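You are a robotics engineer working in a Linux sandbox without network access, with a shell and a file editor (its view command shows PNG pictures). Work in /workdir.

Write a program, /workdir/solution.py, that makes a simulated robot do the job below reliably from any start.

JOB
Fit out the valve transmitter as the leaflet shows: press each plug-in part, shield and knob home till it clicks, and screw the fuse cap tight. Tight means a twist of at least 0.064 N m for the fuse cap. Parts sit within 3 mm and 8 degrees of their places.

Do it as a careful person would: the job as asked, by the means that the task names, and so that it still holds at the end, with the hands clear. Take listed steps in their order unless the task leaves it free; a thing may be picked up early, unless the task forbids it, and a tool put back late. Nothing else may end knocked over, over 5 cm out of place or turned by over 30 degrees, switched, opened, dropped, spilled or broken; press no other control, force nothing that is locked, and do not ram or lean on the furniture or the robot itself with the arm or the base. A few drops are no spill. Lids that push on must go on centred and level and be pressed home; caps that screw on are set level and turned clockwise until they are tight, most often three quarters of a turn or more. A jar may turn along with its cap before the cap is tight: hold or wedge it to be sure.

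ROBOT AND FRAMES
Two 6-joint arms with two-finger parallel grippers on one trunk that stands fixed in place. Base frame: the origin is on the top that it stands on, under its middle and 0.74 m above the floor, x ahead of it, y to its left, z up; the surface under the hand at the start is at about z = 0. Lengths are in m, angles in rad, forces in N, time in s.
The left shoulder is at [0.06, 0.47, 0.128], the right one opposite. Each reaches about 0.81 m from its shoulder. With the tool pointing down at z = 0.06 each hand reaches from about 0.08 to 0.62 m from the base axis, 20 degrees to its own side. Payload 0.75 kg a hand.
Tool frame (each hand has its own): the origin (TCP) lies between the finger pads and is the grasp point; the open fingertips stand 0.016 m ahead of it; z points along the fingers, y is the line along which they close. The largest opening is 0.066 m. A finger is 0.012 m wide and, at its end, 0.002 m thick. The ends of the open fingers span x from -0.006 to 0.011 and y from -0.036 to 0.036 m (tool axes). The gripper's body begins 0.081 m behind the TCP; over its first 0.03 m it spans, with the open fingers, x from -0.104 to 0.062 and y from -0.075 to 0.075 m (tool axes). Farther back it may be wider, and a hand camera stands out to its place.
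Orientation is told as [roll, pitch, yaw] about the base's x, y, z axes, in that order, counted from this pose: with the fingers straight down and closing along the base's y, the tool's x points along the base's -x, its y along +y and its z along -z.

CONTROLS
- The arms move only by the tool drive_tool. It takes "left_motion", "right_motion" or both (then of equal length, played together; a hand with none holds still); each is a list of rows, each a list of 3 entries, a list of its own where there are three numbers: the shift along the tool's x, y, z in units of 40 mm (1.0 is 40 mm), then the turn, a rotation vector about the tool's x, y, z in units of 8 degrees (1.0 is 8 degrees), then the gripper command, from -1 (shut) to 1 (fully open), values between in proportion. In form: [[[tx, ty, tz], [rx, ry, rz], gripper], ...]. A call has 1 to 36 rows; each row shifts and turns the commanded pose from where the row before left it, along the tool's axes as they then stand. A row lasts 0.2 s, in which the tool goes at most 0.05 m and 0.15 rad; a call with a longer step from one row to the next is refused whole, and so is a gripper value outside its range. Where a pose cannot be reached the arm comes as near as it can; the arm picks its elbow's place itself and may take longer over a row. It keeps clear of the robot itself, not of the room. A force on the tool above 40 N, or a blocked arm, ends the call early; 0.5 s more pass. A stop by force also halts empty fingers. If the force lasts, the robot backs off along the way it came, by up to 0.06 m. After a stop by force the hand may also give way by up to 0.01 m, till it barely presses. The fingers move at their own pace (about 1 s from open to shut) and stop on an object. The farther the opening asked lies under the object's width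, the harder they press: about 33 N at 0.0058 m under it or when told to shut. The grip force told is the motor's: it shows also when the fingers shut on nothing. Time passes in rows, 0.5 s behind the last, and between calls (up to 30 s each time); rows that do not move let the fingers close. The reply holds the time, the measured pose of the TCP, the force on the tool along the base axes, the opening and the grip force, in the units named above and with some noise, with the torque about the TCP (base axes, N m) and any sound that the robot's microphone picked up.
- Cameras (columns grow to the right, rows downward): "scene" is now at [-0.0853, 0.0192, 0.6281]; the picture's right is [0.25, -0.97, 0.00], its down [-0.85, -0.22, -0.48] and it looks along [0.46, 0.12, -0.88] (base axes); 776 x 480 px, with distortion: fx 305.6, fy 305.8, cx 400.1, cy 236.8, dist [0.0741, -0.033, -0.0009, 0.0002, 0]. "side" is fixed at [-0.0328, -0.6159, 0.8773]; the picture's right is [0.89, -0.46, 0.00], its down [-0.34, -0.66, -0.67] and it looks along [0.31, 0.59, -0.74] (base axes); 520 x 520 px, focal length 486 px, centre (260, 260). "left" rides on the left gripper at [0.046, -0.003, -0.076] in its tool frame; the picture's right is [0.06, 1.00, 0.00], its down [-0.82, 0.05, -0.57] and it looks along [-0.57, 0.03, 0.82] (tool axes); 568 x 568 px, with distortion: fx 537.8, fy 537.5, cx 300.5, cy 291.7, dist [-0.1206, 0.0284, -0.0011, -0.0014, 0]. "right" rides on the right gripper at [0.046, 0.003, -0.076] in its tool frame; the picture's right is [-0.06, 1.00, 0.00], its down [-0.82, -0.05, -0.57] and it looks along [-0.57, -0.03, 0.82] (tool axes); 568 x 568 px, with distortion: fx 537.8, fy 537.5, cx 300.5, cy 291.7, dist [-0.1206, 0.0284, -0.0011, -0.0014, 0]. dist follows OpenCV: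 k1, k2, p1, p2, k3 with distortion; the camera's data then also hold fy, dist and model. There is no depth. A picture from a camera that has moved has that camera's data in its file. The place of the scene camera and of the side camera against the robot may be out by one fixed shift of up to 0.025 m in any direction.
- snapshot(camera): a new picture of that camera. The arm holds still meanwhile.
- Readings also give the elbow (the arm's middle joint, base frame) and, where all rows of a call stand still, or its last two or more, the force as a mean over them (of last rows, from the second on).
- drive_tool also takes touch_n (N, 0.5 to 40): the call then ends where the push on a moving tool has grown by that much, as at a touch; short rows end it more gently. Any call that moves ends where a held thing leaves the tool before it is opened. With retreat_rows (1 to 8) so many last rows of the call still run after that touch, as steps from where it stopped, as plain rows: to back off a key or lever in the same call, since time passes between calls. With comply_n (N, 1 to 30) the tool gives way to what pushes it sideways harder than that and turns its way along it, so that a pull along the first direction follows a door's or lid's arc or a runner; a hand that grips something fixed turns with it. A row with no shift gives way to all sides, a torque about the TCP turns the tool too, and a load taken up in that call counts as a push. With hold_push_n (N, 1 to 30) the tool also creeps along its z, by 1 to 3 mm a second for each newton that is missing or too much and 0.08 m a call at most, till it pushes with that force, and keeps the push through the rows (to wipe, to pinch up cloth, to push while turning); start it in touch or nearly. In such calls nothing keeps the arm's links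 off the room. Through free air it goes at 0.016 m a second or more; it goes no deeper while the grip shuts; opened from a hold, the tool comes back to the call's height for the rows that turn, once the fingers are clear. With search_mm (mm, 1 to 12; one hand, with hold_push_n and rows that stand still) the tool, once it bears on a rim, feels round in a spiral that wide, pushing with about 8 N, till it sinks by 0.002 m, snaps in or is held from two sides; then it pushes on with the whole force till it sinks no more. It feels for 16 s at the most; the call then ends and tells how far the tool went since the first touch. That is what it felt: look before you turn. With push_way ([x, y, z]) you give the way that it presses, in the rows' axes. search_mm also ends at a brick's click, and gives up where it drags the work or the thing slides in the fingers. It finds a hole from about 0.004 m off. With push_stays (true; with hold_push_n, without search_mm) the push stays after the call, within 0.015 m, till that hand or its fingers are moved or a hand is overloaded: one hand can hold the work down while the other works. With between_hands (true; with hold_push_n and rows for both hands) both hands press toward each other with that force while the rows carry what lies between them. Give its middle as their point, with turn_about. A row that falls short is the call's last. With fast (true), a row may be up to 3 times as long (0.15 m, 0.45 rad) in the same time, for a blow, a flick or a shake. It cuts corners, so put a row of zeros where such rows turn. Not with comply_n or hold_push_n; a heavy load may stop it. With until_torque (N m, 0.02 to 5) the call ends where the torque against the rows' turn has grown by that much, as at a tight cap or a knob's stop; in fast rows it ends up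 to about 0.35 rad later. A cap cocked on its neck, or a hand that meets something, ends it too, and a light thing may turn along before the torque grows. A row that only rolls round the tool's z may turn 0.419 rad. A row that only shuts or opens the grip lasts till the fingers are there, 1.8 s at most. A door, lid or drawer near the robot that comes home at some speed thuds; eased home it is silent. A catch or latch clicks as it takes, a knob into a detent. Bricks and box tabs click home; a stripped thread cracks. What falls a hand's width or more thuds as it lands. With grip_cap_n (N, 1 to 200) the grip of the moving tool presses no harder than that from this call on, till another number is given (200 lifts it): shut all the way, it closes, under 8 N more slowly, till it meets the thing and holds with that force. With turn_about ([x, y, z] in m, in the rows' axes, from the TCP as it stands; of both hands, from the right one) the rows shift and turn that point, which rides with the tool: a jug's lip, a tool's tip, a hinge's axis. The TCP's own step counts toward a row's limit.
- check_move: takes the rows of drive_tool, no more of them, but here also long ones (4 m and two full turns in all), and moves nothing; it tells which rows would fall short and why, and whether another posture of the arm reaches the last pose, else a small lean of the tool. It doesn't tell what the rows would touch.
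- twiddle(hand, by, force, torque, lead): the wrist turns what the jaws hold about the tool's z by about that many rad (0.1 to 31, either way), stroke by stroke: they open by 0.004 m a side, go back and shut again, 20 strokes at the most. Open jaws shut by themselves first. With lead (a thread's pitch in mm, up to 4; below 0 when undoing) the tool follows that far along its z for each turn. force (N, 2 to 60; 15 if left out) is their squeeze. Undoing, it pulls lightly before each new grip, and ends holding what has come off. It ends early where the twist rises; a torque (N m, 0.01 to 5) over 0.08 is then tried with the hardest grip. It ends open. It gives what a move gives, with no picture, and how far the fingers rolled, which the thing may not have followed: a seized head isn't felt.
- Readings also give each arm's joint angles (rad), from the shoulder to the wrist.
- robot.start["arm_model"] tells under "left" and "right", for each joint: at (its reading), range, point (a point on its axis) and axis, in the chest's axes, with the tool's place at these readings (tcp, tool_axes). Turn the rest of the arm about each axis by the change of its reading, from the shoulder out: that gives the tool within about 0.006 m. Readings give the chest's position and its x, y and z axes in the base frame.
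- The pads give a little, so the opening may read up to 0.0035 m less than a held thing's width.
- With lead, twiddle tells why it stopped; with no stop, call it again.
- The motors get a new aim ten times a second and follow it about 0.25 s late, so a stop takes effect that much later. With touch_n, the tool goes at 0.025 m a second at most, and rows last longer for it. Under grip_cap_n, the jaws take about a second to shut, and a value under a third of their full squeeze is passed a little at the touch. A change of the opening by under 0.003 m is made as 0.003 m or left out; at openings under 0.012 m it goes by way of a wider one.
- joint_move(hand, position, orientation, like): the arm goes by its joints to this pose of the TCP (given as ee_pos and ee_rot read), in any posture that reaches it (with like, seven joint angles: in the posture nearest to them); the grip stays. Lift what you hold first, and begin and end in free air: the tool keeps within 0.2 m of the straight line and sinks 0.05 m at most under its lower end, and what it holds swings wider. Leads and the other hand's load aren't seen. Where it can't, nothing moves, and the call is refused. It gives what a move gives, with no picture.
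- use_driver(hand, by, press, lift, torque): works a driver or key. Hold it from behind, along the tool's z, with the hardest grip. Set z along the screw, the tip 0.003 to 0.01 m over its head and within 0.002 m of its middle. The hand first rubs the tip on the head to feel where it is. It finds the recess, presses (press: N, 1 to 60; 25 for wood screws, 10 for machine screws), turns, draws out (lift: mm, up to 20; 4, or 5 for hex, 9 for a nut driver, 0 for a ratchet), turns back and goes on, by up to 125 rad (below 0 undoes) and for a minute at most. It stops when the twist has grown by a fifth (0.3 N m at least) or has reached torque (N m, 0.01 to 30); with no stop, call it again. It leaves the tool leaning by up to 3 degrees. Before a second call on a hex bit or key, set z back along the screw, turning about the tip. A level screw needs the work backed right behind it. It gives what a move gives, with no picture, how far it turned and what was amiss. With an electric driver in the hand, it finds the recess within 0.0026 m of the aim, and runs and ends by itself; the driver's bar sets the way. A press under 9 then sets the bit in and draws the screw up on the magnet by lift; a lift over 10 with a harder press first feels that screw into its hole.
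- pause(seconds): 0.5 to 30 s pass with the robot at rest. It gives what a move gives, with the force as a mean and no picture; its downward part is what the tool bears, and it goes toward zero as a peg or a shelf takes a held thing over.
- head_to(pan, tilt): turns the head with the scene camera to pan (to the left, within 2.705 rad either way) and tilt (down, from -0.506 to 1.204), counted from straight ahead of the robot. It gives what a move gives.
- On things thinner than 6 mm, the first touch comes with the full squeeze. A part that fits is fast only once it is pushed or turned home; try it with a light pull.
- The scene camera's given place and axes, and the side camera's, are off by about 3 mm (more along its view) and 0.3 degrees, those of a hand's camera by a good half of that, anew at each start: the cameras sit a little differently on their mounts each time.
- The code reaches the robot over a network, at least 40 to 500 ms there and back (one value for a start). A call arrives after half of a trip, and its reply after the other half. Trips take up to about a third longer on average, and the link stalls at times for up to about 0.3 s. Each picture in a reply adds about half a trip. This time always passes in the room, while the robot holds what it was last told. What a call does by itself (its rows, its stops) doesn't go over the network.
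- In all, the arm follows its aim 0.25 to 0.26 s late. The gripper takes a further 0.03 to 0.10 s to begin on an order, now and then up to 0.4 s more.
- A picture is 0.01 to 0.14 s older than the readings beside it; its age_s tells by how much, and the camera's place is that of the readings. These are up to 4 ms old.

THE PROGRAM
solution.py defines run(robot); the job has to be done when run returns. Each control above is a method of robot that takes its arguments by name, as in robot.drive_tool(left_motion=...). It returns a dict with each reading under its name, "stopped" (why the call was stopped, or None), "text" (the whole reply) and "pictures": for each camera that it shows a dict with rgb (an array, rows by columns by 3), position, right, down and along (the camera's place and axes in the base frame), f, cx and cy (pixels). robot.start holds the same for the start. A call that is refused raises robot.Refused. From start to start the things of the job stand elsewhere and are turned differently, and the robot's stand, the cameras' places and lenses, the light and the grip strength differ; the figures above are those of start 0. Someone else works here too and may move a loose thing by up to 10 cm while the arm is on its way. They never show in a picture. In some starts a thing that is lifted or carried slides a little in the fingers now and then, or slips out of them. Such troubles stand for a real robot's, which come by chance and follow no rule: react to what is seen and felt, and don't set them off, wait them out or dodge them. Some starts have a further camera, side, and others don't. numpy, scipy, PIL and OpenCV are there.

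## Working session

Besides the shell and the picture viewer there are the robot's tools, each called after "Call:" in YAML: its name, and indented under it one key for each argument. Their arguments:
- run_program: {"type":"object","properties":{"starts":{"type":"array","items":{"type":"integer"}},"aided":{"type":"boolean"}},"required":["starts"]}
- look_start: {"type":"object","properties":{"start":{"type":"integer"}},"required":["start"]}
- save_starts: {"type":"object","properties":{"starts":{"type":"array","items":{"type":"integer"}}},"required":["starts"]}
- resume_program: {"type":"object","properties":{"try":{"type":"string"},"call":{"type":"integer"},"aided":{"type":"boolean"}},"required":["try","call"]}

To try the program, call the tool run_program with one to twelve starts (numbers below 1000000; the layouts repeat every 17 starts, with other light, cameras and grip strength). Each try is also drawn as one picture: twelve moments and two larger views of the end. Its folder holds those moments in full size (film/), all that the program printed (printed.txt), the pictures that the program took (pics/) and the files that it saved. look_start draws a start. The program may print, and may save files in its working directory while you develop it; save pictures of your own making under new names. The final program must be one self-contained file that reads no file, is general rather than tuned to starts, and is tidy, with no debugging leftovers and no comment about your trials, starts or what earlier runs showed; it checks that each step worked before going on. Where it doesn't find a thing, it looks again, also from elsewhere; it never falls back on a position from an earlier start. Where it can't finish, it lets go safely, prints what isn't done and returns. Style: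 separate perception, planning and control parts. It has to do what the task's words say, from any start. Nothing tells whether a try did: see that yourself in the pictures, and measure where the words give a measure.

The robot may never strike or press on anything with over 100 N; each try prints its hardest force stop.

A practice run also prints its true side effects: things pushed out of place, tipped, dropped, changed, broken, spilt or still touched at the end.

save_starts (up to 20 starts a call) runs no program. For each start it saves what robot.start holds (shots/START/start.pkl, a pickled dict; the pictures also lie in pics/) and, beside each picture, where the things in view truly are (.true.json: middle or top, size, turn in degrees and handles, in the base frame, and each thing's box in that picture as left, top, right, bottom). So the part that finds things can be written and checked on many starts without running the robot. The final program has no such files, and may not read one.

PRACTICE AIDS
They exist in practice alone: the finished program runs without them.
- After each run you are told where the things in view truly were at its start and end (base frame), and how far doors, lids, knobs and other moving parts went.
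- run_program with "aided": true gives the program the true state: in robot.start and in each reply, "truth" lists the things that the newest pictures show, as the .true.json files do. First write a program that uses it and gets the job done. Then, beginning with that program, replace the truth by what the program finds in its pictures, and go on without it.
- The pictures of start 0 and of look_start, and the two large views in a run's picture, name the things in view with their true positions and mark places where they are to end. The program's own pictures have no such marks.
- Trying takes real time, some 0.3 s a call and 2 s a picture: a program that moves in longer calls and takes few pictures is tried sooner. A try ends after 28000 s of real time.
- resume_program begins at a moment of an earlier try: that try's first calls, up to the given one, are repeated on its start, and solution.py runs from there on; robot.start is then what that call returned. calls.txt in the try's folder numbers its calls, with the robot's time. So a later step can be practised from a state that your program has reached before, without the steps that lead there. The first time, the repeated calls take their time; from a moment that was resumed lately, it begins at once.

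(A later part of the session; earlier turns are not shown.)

```bash
cd /workdir && wc -l src/* && ls dev/resume.txt 2>/dev/null
```

```text
   121 src/a_geometry.py
   131 src/b_robot.py
   101 src/c_outline.py
   103 src/d_chassis.py
   235 src/e_parts.py
   197 src/f_vision.py
   129 src/h_calibration.py
   359 src/i_detect.py
   119 src/j_hold.py
    93 src/k_bench.py
   164 src/m_paths.py
   100 src/n_views.py
   182 src/o_grasps.py
   268 src/p_routes.py
   184 src/r_arm.py
   219 src/t_crew.py
   365 src/u_handle.py
    76 src/v_cap.py
   116 src/w_job.py
  3262 total
```

```bash
cd /workdir && cat src/u_handle.py
```

```text
# ======================================================================
# Control: taking a part up and putting it down
# ======================================================================

FULL_GRIP = 200
FORCE_STEP, RIM_FORCE, HOME_FORCE, PRESS_FORCE = 3, 15, 24, 36
GIVE = 0.4      # the share of a sideways miss that is left to the socket's guidance at each step
# Where to aim, try by try, while a part lands on its rim: along the way that it can slide in the fingers.
AIMS = np.array([0, 0, 2, -2, 4, -4]) * MM


def press_home(crew, planner, part):
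    """Presses on top of a part that stands in its seat; says whether it clicked."""
    side, tool = planner.pressing(part) or (None, None)
    if side is None:
        return False
    arm, above = crew.arms[side], shift(z=0.025) @ tool
    crew.park(OTHER_SIDE[side])
    crew.travel(side, arm.kinematics.joints(above))
    arm.open_to(PRESSES[part.kind.name][1] * MM)
    arm.relax()
    arm.go_straight(shift(z=0.007) @ tool, 0.15, True)
    arm.settle(shift(z=0.007) @ tool, np.array([0, 0, FINGER[0, 0]]))
    arm.go_straight(shift(z=0.001) @ tool, 0.11)
    trace("   press", side, tool[:3, :3] * 100)
    clicks, force, height = arm.clicks, 0, arm.miss(tool, np.zeros(3))[Z]
    while arm.clicks <= clicks and force <= PRESS_FORCE and height > -0.008:
        if arm.push(shift(z=height - 0.0015) @ tool, part.pose[:3, 3], force):
            break
        before, height = height, arm.miss(tool, np.zeros(3))[Z]
        trace("   press", force, arm.miss(tool, np.zeros(3)) * 1e3, np.array(arm.reply[side + "_force"]))
        force += 2 * FORCE_STEP * (before - height < 0.001)
    arm.ease_off()
    arm.go_straight(above, 0.25)
    return arm.clicks > clicks


def nudge_part(crew, planner, nudge):
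    """Pushes a part along the table and looks where it has got to."""
    arm, hover = crew.arms[nudge.side], shift(z=0.012) @ nudge.tool
    planner.setbacks.append((nudge.side, nudge.tool))
    crew.park(OTHER_SIDE[nudge.side])
    arm.open_to(nudge.opening)
    crew.travel(nudge.side, arm.kinematics.joints(shift(z=0.03) @ nudge.tool))
    arm.relax()
    arm.go_straight(hover, 0.2, True)
    arm.settle(hover, tries=3)
    for step in (0 * nudge.run, nudge.run) if is_near(arm.tool, hover, 0.004, 0.05) else ():
        if arm.go_straight(shift(*step) @ nudge.tool, 0.11):
            break
        trace("   nudge", arm.miss(nudge.tool, np.zeros(3)) * 1e3, np.array(arm.reply[nudge.side + "_force"]))
    share = np.clip(arm.miss(nudge.tool, np.zeros(3))[:3] @ nudge.run / NUDGE_LENGTH ** 2 - 0.2, 0, 1)
    arm.go_straight(shift(z=0.03) @ arm.tool, 0.2)
    nudge.part.pose = shift(*share * nudge.run) @ nudge.part.pose
    crew.examine(nudge.part)


class Handling:
    """Carries out one move."""

    def __init__(self, crew, planner, move):
        self.crew, self.bench, self.planner, self.move = crew, crew.bench, planner, move
        self.side, self.arm, self.part, self.kind = move.side, crew.arms[move.side], move.part, move.part.kind
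        self.hold, self.earlier_clicks = None, crew.unexplained_clicks()

    def carry_out(self):
        try:
            tool = self.find_grasp()
            if tool is not None:
                self.take(tool)
                self.deliver()
        except Trouble:
            self.back_out()
            raise

    def fail(self, tool, reason):
        self.planner.setbacks.append((self.side, tool))
        raise Trouble(reason % self.kind.name)

    def go(self, tool, load=NO_LOAD, without=()):
        goal = self.arm.kinematics.joints(tool)
        if np.isnan(goal).any():
            raise Trouble("the %s arm does not reach" % self.side)
        self.crew.travel(self.side, goal, load, without)

    def rise(self, height, pace=0.3):
        self.arm.go_straight(shift(z=height) @ self.arm.tool, pace)

    # ---- taking up

    def last_look(self, screens):
        """A picture of the part from just before the grasp, or else from elsewhere; in a list."""
        move, expected = self.move, self.move.start.pose
        view = view_before_grasp(self.crew.space(self.side, (), 0.0), self.bench.calibration.mounts[self.side],
                                 expected @ move.grasp, move.start.rise, self.part.middle, move.start.opening)
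        if view:
            posture, opening = view
            self.crew.park(OTHER_SIDE[self.side])
            self.arm.open_to(min(self.arm.opening, opening))
            try:
                self.crew.travel(self.side, posture)
            except Trouble:
                self.fail(expected @ move.grasp, "there is no way to the %s")
            self.arm.open_to(opening)
            picture = self.crew.snap(self.side)
            if len(edge_samples(picture, self.kind.outline, expected, screens)[0]) >= 25:
                return [picture]
        return self.crew.look_closely(self.part.middle, UP, screens)

    def find_grasp(self):
        """Gives the tool pose for the grasp, or None if the part is not as the plan took it to be."""
        move, part, expected = self.move, self.part, self.move.start.pose
        screens, part.pose = self.bench.screens_round(part), expected
        pictures = self.last_look(screens)
        if not pictures:
            self.fail(expected @ move.grasp, "there is no view of the %s")
        pose, evidence = track(pictures[0], part, screens)
        score = likeness(self.kind, pictures, [pose], screens)
        trace("   before grasp", evidence, score, to_vector(inverse(expected) @ pose) * 1e3)
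        trace("PIC", "pre", pictures, [(self.kind.outline, pose)])
        is_clear = evidence > LEAST_EVIDENCE and score > LEAST_SCORE / 2
        if is_clear:
            part.pose = pose if part.posture == "racked" else slid_to(part, pose)
        if is_clear and part.posture == "lying" and part.certainty < 1:
            is_clear = right_way_round(part, pictures, screens)[1] > -0.08
        if not is_clear:
            self.crew.examine(part, pictures)
            if part not in self.bench.parts:
                return None
            pose = pose if is_near(pose, part.pose, 0.0025, 0.05) else part.pose
        return pose @ move.grasp if is_near(expected @ move.grasp, pose @ move.grasp, 0.004, 0.09) else None

    def take(self, tool):
        arm, start = self.arm, self.move.start
        self.crew.park(OTHER_SIDE[self.side])
        above = start.raised(tool)
        arm.open_to(min(arm.opening, start.opening))
        try:
            if not is_near(arm.tool, above, 0.008, 0.15):
                self.go(above)
        except Trouble:
            self.fail(tool, "there is no way to the %s")
        arm.open_to(start.opening)
        arm.relax()
        for height, pace in ((max(start.rise - 0.009, 0.014), 0.3), (0.014, 0.2), (0.005, 0.15), (0.0, 0.1)):
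            station = start.raised(tool, height)
            stopped = arm.go_straight(station, pace, height > 0.02)
            if height > 0.02:
                arm.settle(station, tolerance=0.0012, tries=3)
            if stopped or arm.miss(station, np.zeros(3))[Z] > 0.0035:
                arm.go_straight(above, 0.3)
                self.fail(tool, "the fingers do not get down to the %s")
        arm.settle(tool, tolerance=0.0013, tries=2)
        before = arm.tool
        arm.set_grip(0, grip_cap_n=FULL_GRIP)
        trace("   shut", arm.opening * 1e3, self.move.width * 1e3, (before - tool)[:3, 3] * 1e3, (arm.tool - tool)[:3, 3] * 1e3)
        if not self.move.width - 0.0045 < arm.opening < self.move.width + 0.002:
            arm.set_grip(start.opening)
            arm.go_straight(above, 0.3)
            self.part.misses += 1
            if self.part.misses > 2:
                self.bench.write_off(self.part)
            self.fail(tool, "the fingers have missed the %s")
        guesses = [inverse(self.move.grasp @ inverse(tool) @ moment) for moment in (before, arm.tool)]
        picture = self.crew.snap(self.side)
        self.hold, self.part.seat = Hold(self.kind, picture, arm.tool, guesses), None
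        trace("PIC", "ref", [picture], [(self.kind.outline, self.held_pose)])
        if start.way[:2].any():
            self.rise(0.006, 0.15)
        arm.go_straight(above, 0.25)
        self.check_hold()

    @property
    def held_pose(self):
        return self.arm.tool @ self.hold.pose

    def is_holding(self):
        return self.hold is not None and self.arm.opening > self.move.width - 0.0055

    def has_clicked(self):
        return self.crew.unexplained_clicks() > self.earlier_clicks

    def check_hold(self, was_pushed=False):
        """Sees how the part sits in the fingers now; gives the picture."""
        if not self.is_holding():
            raise Trouble("the %s has slipped out of the fingers" % self.kind.name)
        picture = self.crew.snap(self.side)
        self.hold.follow(picture, self.arm.tool, was_pushed)
        trace("PIC", "held", [picture], [(self.kind.outline, self.held_pose)])
        return picture

    # ---- putting down

    def tool_over(self, pose, height):
        return shift(z=height) @ pose @ inverse(self.hold.pose)

    def height_over(self, pose):
        return self.held_pose[Z, 3] - pose[Z, 3]

    def head_for(self, places):
        """Plans anew, for the best of the places that the present hold suits, or else for the table."""
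        grasp = inverse(self.hold.pose)
        move = self.planner.redirect(self.move, grasp, places) or self.planner.way_to_table(self.move, grasp)
        if move is None:
            raise Trouble("there is nowhere to put the %s" % self.kind.name)
        self.move = move

    def bring_over(self, was_pushed=False):
        """Carries the part to above its place; gives the picture taken there."""
        picture = None
        for _ in range(5):
            if not is_near(self.move.grasp, inverse(self.hold.pose), 0.003, 0.07):
                trace("   ADAPT", to_vector(inverse(self.move.grasp) @ inverse(self.hold.pose)) * 1e3)
                self.head_for([self.move.place])
            elif picture:
                return picture
            end, lift = self.move.end.pose, self.move.place.lift
            try:
                self.go(self.tool_over(end, lift + 0.016 if lift else LEAST_RISE),
                        part_balls(self.kind, self.hold.pose), [self.part])
            except Trouble:
                if self.is_holding():
                    self.fail(self.tool_over(end, 0), "the %s does not get to its place")
            picture = self.check_hold(was_pushed and picture is None)
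        raise Trouble("the %s keeps sliding in the fingers" % self.kind.name)

    def deliver(self):
        misses, outcome = 0, None
        while misses < len(AIMS):
            picture = self.bring_over(outcome is not None)
            place, target = self.move.place, self.move.end.pose
            self.arm.relax()
            if not place.lift:
                return self.set_down(target)
            aside = AIMS[misses] * unit(np.cross(self.arm.tool[:3, Y], UP))
            aim = shift(*aside) @ self.chassis_error(picture) @ target
            outcome = self.lower_in(aim, place, RIM_FORCE + FORCE_STEP * (misses > 0))
            trace("   OUTCOME", outcome, target[:3, 3] * 1e3)
            if outcome == "home":
                return self.let_go(target, place.posture, place.seat)
            if outcome == "astray":
                self.rise(place.lift + 0.016 - self.height_over(target), 0.2)
                break
            if outcome == "silent":
                self.part.misfits[place.seat] += 1
                others = self.planner.seats_for(self.part)
                if place.seat in others:
                    return self.press_in(target, place.seat)
                self.hold.pose = inverse(self.arm.tool) @ shift(z=-min(self.height_over(target), 0)) @ self.held_pose
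                self.head_for([self.planner.seat_place(seat) for seat in others])
            misses = {"blocked": misses + 1, "stopped short": misses + 3, "silent": 0}[outcome]
            self.rise(place.lift + 0.016 - self.height_over(target), 0.2)
        self.part.certainty = 0
        self.fail(self.tool_over(self.move.end.pose, 0), "the %s does not go in")

    def chassis_error(self, picture):
        """By how much the chassis shows away from where it is thought to be, round the place."""
        screens = [(part.kind.outline, part.pose) for part in self.bench.parts if part.seat]
        screens.append((self.kind.outline, self.held_pose))
        chassis, target = self.bench.chassis, self.move.end.pose
        fit = fit_outline(picture, CHASSIS_OUTLINE, chassis, [0.0007] * 3 + [0.002] * 3, (3, 2, 1.5, 1), screens)
        error = (fit.pose @ inverse(chassis) @ target - target)[:2, 3]
        trace("   chassis", error * 1e3, fit.agreement, fit.count)
        sound = self.move.place.seat and fit.count > 100 and fit.agreement > 0.6 and np.linalg.norm(error) < 0.002
        return shift(*error) if sound else np.eye(4)

    def set_down(self, target):
        for height, pace in ((0.02, 0.3), (0.008, 0.2), (0.0, 0.1)):
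            stopped = self.arm.go_straight(self.tool_over(target, height), pace, height > 0.01)
            if stopped or self.height_over(target) > max(height + 0.004, 0.007):
                self.rise(LEAST_RISE - height)
                self.fail(self.tool_over(target, 0), "something is under the %s")
        miss = (self.held_pose - target)[:2, 3]
        resting = shift(*miss, -target[Z, 3] + resting_pose(self.kind, self.move.place.posture)[Z, 3]) @ target
        self.arm.ease_off()
        self.let_go(resting, self.move.place.posture)

    def lower_to_rim(self, target, rim, lift):
        """Brings the part down to just over the rim that it has to pass; says whether it got there."""
        for height in np.linspace(rim, lift, int((lift - rim) / 0.011) + 1)[::-1] + 0.003:
            tool = self.tool_over(target, height)
            if self.arm.go_straight(tool, 0.15, True) or self.height_over(target) > height + 0.007:
                return False
            self.arm.settle(tool, self.hold.pose[:3, 3], tries=5 if height < rim + 0.004 else 1)
            if self.height_over(target) > height + 0.004:
                return False
        trace("   hover", to_vector(inverse(target) @ self.held_pose) * 1e3)
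        return True

    def lower_in(self, target, place, rim_force):
        """Lowers the part into its socket or hole, and pushes if it is to click.

        The outcome is "home"; "stopped short" of the rim; "blocked" at it; "silent": down, but without its click;
        or "astray": the hand has gone past the seat's depth without meeting it.
        """
        arm, seat = self.arm, place.seat
        rim = seat.depth if seat else place.lift - self.kind.pins * MM
        if not self.lower_to_rim(target, rim, place.lift):
            return "stopped short"
        clicks = bool(seat and seat.clicks)
        enough, home_force = 0.0015, HOME_FORCE + FORCE_STEP * self.part.misfits[seat]
        if self.kind.name.endswith("crystal"):
            rim_force -= 2 * FORCE_STEP     # more would twist it in the fingers
        if self.kind.name == "cooler":
            # It is let go as soon as it is on its valve, which a hand leaning on it would lever out of its socket.
            enough, rim_force = rim - 0.0035, 0
        force, height, is_down, aim = 0, self.height_over(target), False, target
        while force <= (home_force if is_down else rim_force) and height > (-0.012 if clicks else enough):
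            if force == 0 and height > enough + 0.001 * clicks + 0.0005:
                step = 0.006 if height > rim else 0.009
                arm.go_straight(self.tool_over(aim, max(height - step, enough - 0.0015 * (not clicks))), 0.11)
            else:
                arm.push(self.tool_over(aim, height - 0.0015), aim[:3, 3], force)
            before, height = height, self.height_over(target)
            trace("   sink", force, to_vector(inverse(target) @ self.held_pose) * 1e3, np.array(arm.reply[self.side + "_force"]))
            slides = is_down and force > RIM_FORCE and before - height > 0.0015
            is_down = clicks and height < rim - 0.003
            if slides or not self.is_holding() or is_down and self.has_clicked():
                break
            force += FORCE_STEP * (before - height < 0.001)
            if height < rim:
                aim = shift(*GIVE * (self.held_pose - aim)[:2, 3]) @ aim
        arm.ease_off()
        if self.has_clicked() if clicks else height < enough + 0.001:
            return "home"
        return "blocked" if not is_down else "silent" if force > RIM_FORCE - FORCE_STEP else "astray"

    def press_in(self, pose, seat):
        """Leaves the part in its seat and presses on its top, which takes more force than a grip can pass on."""
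        self.let_go(pose, "racked", seat)
        if self.has_clicked() or press_home(self.crew, self.planner, self.part):
            self.part.posture = "fitted"
        else:
            self.part.certainty = 0

    def let_go(self, pose, posture, seat=None):
        self.arm.set_grip(self.move.end.opening)
        self.hold = None
        self.part.pose, self.part.posture, self.part.seat = pose, posture, seat
        self.rise(self.move.end.rise)
        trace("   let go")

    def back_out(self):
        """After trouble: puts down what the hand still holds, or notes where it was lost."""
        if self.hold is None:
            return
        for _ in range(3):
            if not self.is_holding():
                break
            try:
                self.head_for([])
                self.bring_over()
                return self.set_down(self.move.end.pose)
            except Trouble:
                continue
        for _ in range(6 if self.is_holding() else 0):
            lower = shift(z=-0.007) @ self.arm.tool
            if self.arm.go_straight(lower, 0.11) or self.arm.miss(lower, np.zeros(3))[Z] > 0.005:
                break
        self.arm.ease_off()
        self.bench.lose(self.part, self.arm.tool[:3, 3])
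        self.arm.set_grip(self.move.width + 0.008)
        self.rise(0.02)
```

```bash
cd /workdir && cat src/j_hold.py
```

```text
# ======================================================================
# Perception: how a part sits in the fingers
# ======================================================================

IN_HAND = (0.0012, 0.0012, 0.0005, 0.01, 0.01)
FIRM_TWIST, LOOSE_TWIST = 0.005, 0.02
HAND_SLACK = np.array([0.0001] * 3 + [0.0005] * 3)
SLIDES = np.stack(np.meshgrid(*[np.arange(-12, 12.1, 0.5) * MM] * 2), -1).reshape(-1, 2)
TWISTS = np.arange(-12, 12.1, 1.5) * DEG


def finger_plane(tool):
    """A frame between the pads, in whose x-y plane a held part can slide."""
    return tool @ shift(z=0.007) @ spin(X, np.pi / 2)


def squeezed(kind, held):
    """A part's pose in the tool frame once the pads have squared it up and brought it to the middle."""
    centre = (held @ (0, 0, inverse(held)[Z, 3], 1))[:3]
    if kind.is_round:
        held = aligned(held, Z, unit(held[:3, Z] * (1, 0, 1)), centre)
    else:
        across = np.abs(held[Y, :3]).argmax()
        held = aligned(held, across, np.array([0, np.sign(held[Y, across]), 0]), centre)
    return shift(y=-centre[Y]) @ held


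def is_gripped_amiss(kind, picture, tool, pose):
    """Whether a part that has just been gripped looks to be well away from a pose, along the gap between the fingers."""
    way, steps = unit(np.cross(tool[:3, Y], UP)), np.arange(-45, 46)
    scores = np.array([outline_match(kind, [picture], [shift(*step * MM * way) @ pose], ()) for step in steps])
    return scores[np.abs(steps) >= 10].max() > 1.25 * scores[np.abs(steps) <= 1].max()


class FineEdges:
    """For eight directions, how far edges stand out from those round them, in the straightened picture at half size."""

    def __init__(self, picture):
        tones, blocked = (cv2.undistort(image, picture.lens, picture.distortion)
                          for image in (picture.tones, picture.blocked.astype(np.uint8)))
        tones = cv2.resize(tones, None, fx=0.5, fy=0.5, interpolation=cv2.INTER_AREA)
        gx, gy = cv2.Sobel(tones, -1, 1, 0) / 8, cv2.Sobel(tones, -1, 0, 1) / 8
        maps = []
        for angle in np.arange(8) * np.pi / 8:
            c, s = np.float32(np.cos(angle)), np.float32(np.sin(angle))
            ends = [(round(4 + way * c), round(4 + way * s)) for way in (-3, 3)]
            stroke = cv2.line(np.zeros((9, 9), np.float32), *ends, 1.0)
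            across = np.linalg.norm(cv2.filter2D(c * gy - s * gx, -1, stroke / stroke.sum()), axis=2)
            edge = np.maximum(across - 1.2 * cv2.blur(np.linalg.norm(c * gx + s * gy, axis=2), (3, 3)), 0)
            edge /= edge + 4
            maps.append(cv2.GaussianBlur(edge, (0, 0), 0.7) - cv2.GaussianBlur(edge, (0, 0), 3))
        self.maps = np.array(maps) * np.pad(blocked[6:-6:2, 6:-6:2] == 0, 3)
        self.focal, self.centre = picture.lens[0, 0] / 2, picture.lens[:2, 2] / 2 - 0.25

    def on_part(self, kind, view):
        """The clearest edges on a part at a pose in the camera's frame: points on it, directions and weights."""
        strengths = self.maps.max(0)
        rows, columns = np.nonzero(strengths > 0.08)
        rays = np.c_[(np.c_[columns, rows] - self.centre) / self.focal, np.ones(len(rows))]
        depth, nearest, least = (np.full(len(rays), 0.02) for _ in range(3))
        for _ in range(30):
            distance = np.min([solid.distance(rays * depth[:, None]) for solid in part_solids(kind, view)], axis=0)
            nearest, least = np.where(distance < least, depth, nearest), np.minimum(distance, least)
            depth = depth + np.clip(distance, 0, 0.02) / 1.2
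        strengths, ways = strengths[rows, columns], self.maps.argmax(0)[rows, columns]
        kept = np.flatnonzero(least < 0.0007)
        kept = kept[np.argsort(-strengths[kept])]
        kept = kept[np.sort(np.unique(np.c_[rows, columns][kept] // 3, axis=0, return_index=True)[1])][:350]
        weights = strengths[kept] / np.sqrt(np.bincount(ways[kept], strengths[kept], 8)[ways[kept]] + 1)
        return move_points(inverse(view), rays[kept] * nearest[kept, None]), ways[kept], weights / (weights.sum() + 0.5)

    def match(self, points, ways, weights):
        """How well each set of points (m, n, 3) in the camera's frame lies on edges that run the given ways."""
        cells = points[..., :2] * (np.float32(self.focal) / points[..., 2:]) + np.float32(self.centre + 0.5)
        cells = np.clip(cells, 0, self.maps.shape[1] - 1).astype(np.int32)
        return self.maps[ways, cells[..., 1], cells[..., 0]] @ weights


class Hold:
    """A part's pose in the tool frame, followed from picture to picture by the edges that it showed last."""

    def __init__(self, kind, picture, tool, guesses):
        self.kind = kind
        fits = [self.fit(picture, tool, tool @ squeezed(kind, guess)) for guess in guesses]
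        self.adopt(picture, FineEdges(picture), tool, max(fits, key=lambda fit: fit[1])[0])

    def fit(self, picture, tool, guess, is_disturbed=False):
        twist = LOOSE_TWIST if is_disturbed or self.kind.name == "output valve" else FIRM_TWIST     # which is heavy
        prior = pose_prior(self.kind, guess, finger_plane(tool), (*IN_HAND, twist))
        pose = fit_views([picture], self.kind.outline, guess, prior, (2, 1.4, 1), (), HAND_SLACK)[1][0]
        evidence = mean_evidence(picture, self.kind.outline, pose)
        trace("   in hand", evidence, to_vector(inverse(guess) @ pose) * 1e3)
        return pose if evidence > LEAST_EVIDENCE else guess, evidence

    def adopt(self, picture, edges, tool, pose):
        self.pose = inverse(tool) @ pose
        points, _, tangents = edge_samples(picture, self.kind.outline, pose)
        self.outline = points, direction_bins(tangents), np.full(len(points), 1 / (len(points) + 15))
        self.imprint = edges.on_part(self.kind, inverse(picture.pose) @ pose)

    def follow(self, picture, tool, was_pushed):
        """Takes in a new picture, in which the part may have slid or twisted; the more likely so after a push."""
        edges, plane, into = FineEdges(picture), finger_plane(tool), inverse(picture.pose)
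        twisted = plane @ spin(Z, TWISTS) @ inverse(plane) @ tool @ self.pose
        slides = np.float32(SLIDES @ (into @ plane)[:3, :2].T)[:, None]
        outline, imprint = (np.array([edges.match(np.float32(seen) + slides, ways, weights)
                                      for seen in move_points(into @ twisted, points)])
                            for points, ways, weights in (self.outline, self.imprint))
        far, unmoved = np.linalg.norm(SLIDES, axis=1) / MM, (len(TWISTS) // 2, len(SLIDES) // 2)
        outline[unmoved] = outline[unmoved[0], far < 1.2].max()     # the last fit may have been a little off
        scores = outline + imprint
        doubts = 0.012 * np.abs(TWISTS[:, None]) / DEG + 0.004 * far + (0.1 if was_pushed else 0.3)
        doubts[unmoved] = 0
        twist, slide = np.unravel_index((scores / max(scores.max(), 0.2) - doubts).argmax(), scores.shape)
        trace("   slide", TWISTS[twist] / DEG, SLIDES[slide] * 1e3, scores[twist, slide], scores[unmoved], scores.max(), "down", -tool[2, [0, 2]])
        guess = shift(*plane[:3, :2] @ SLIDES[slide]) @ twisted[twist]
        self.adopt(picture, edges, tool, self.fit(picture, tool, guess, was_pushed or (twist, slide) != unmoved)[0])
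```

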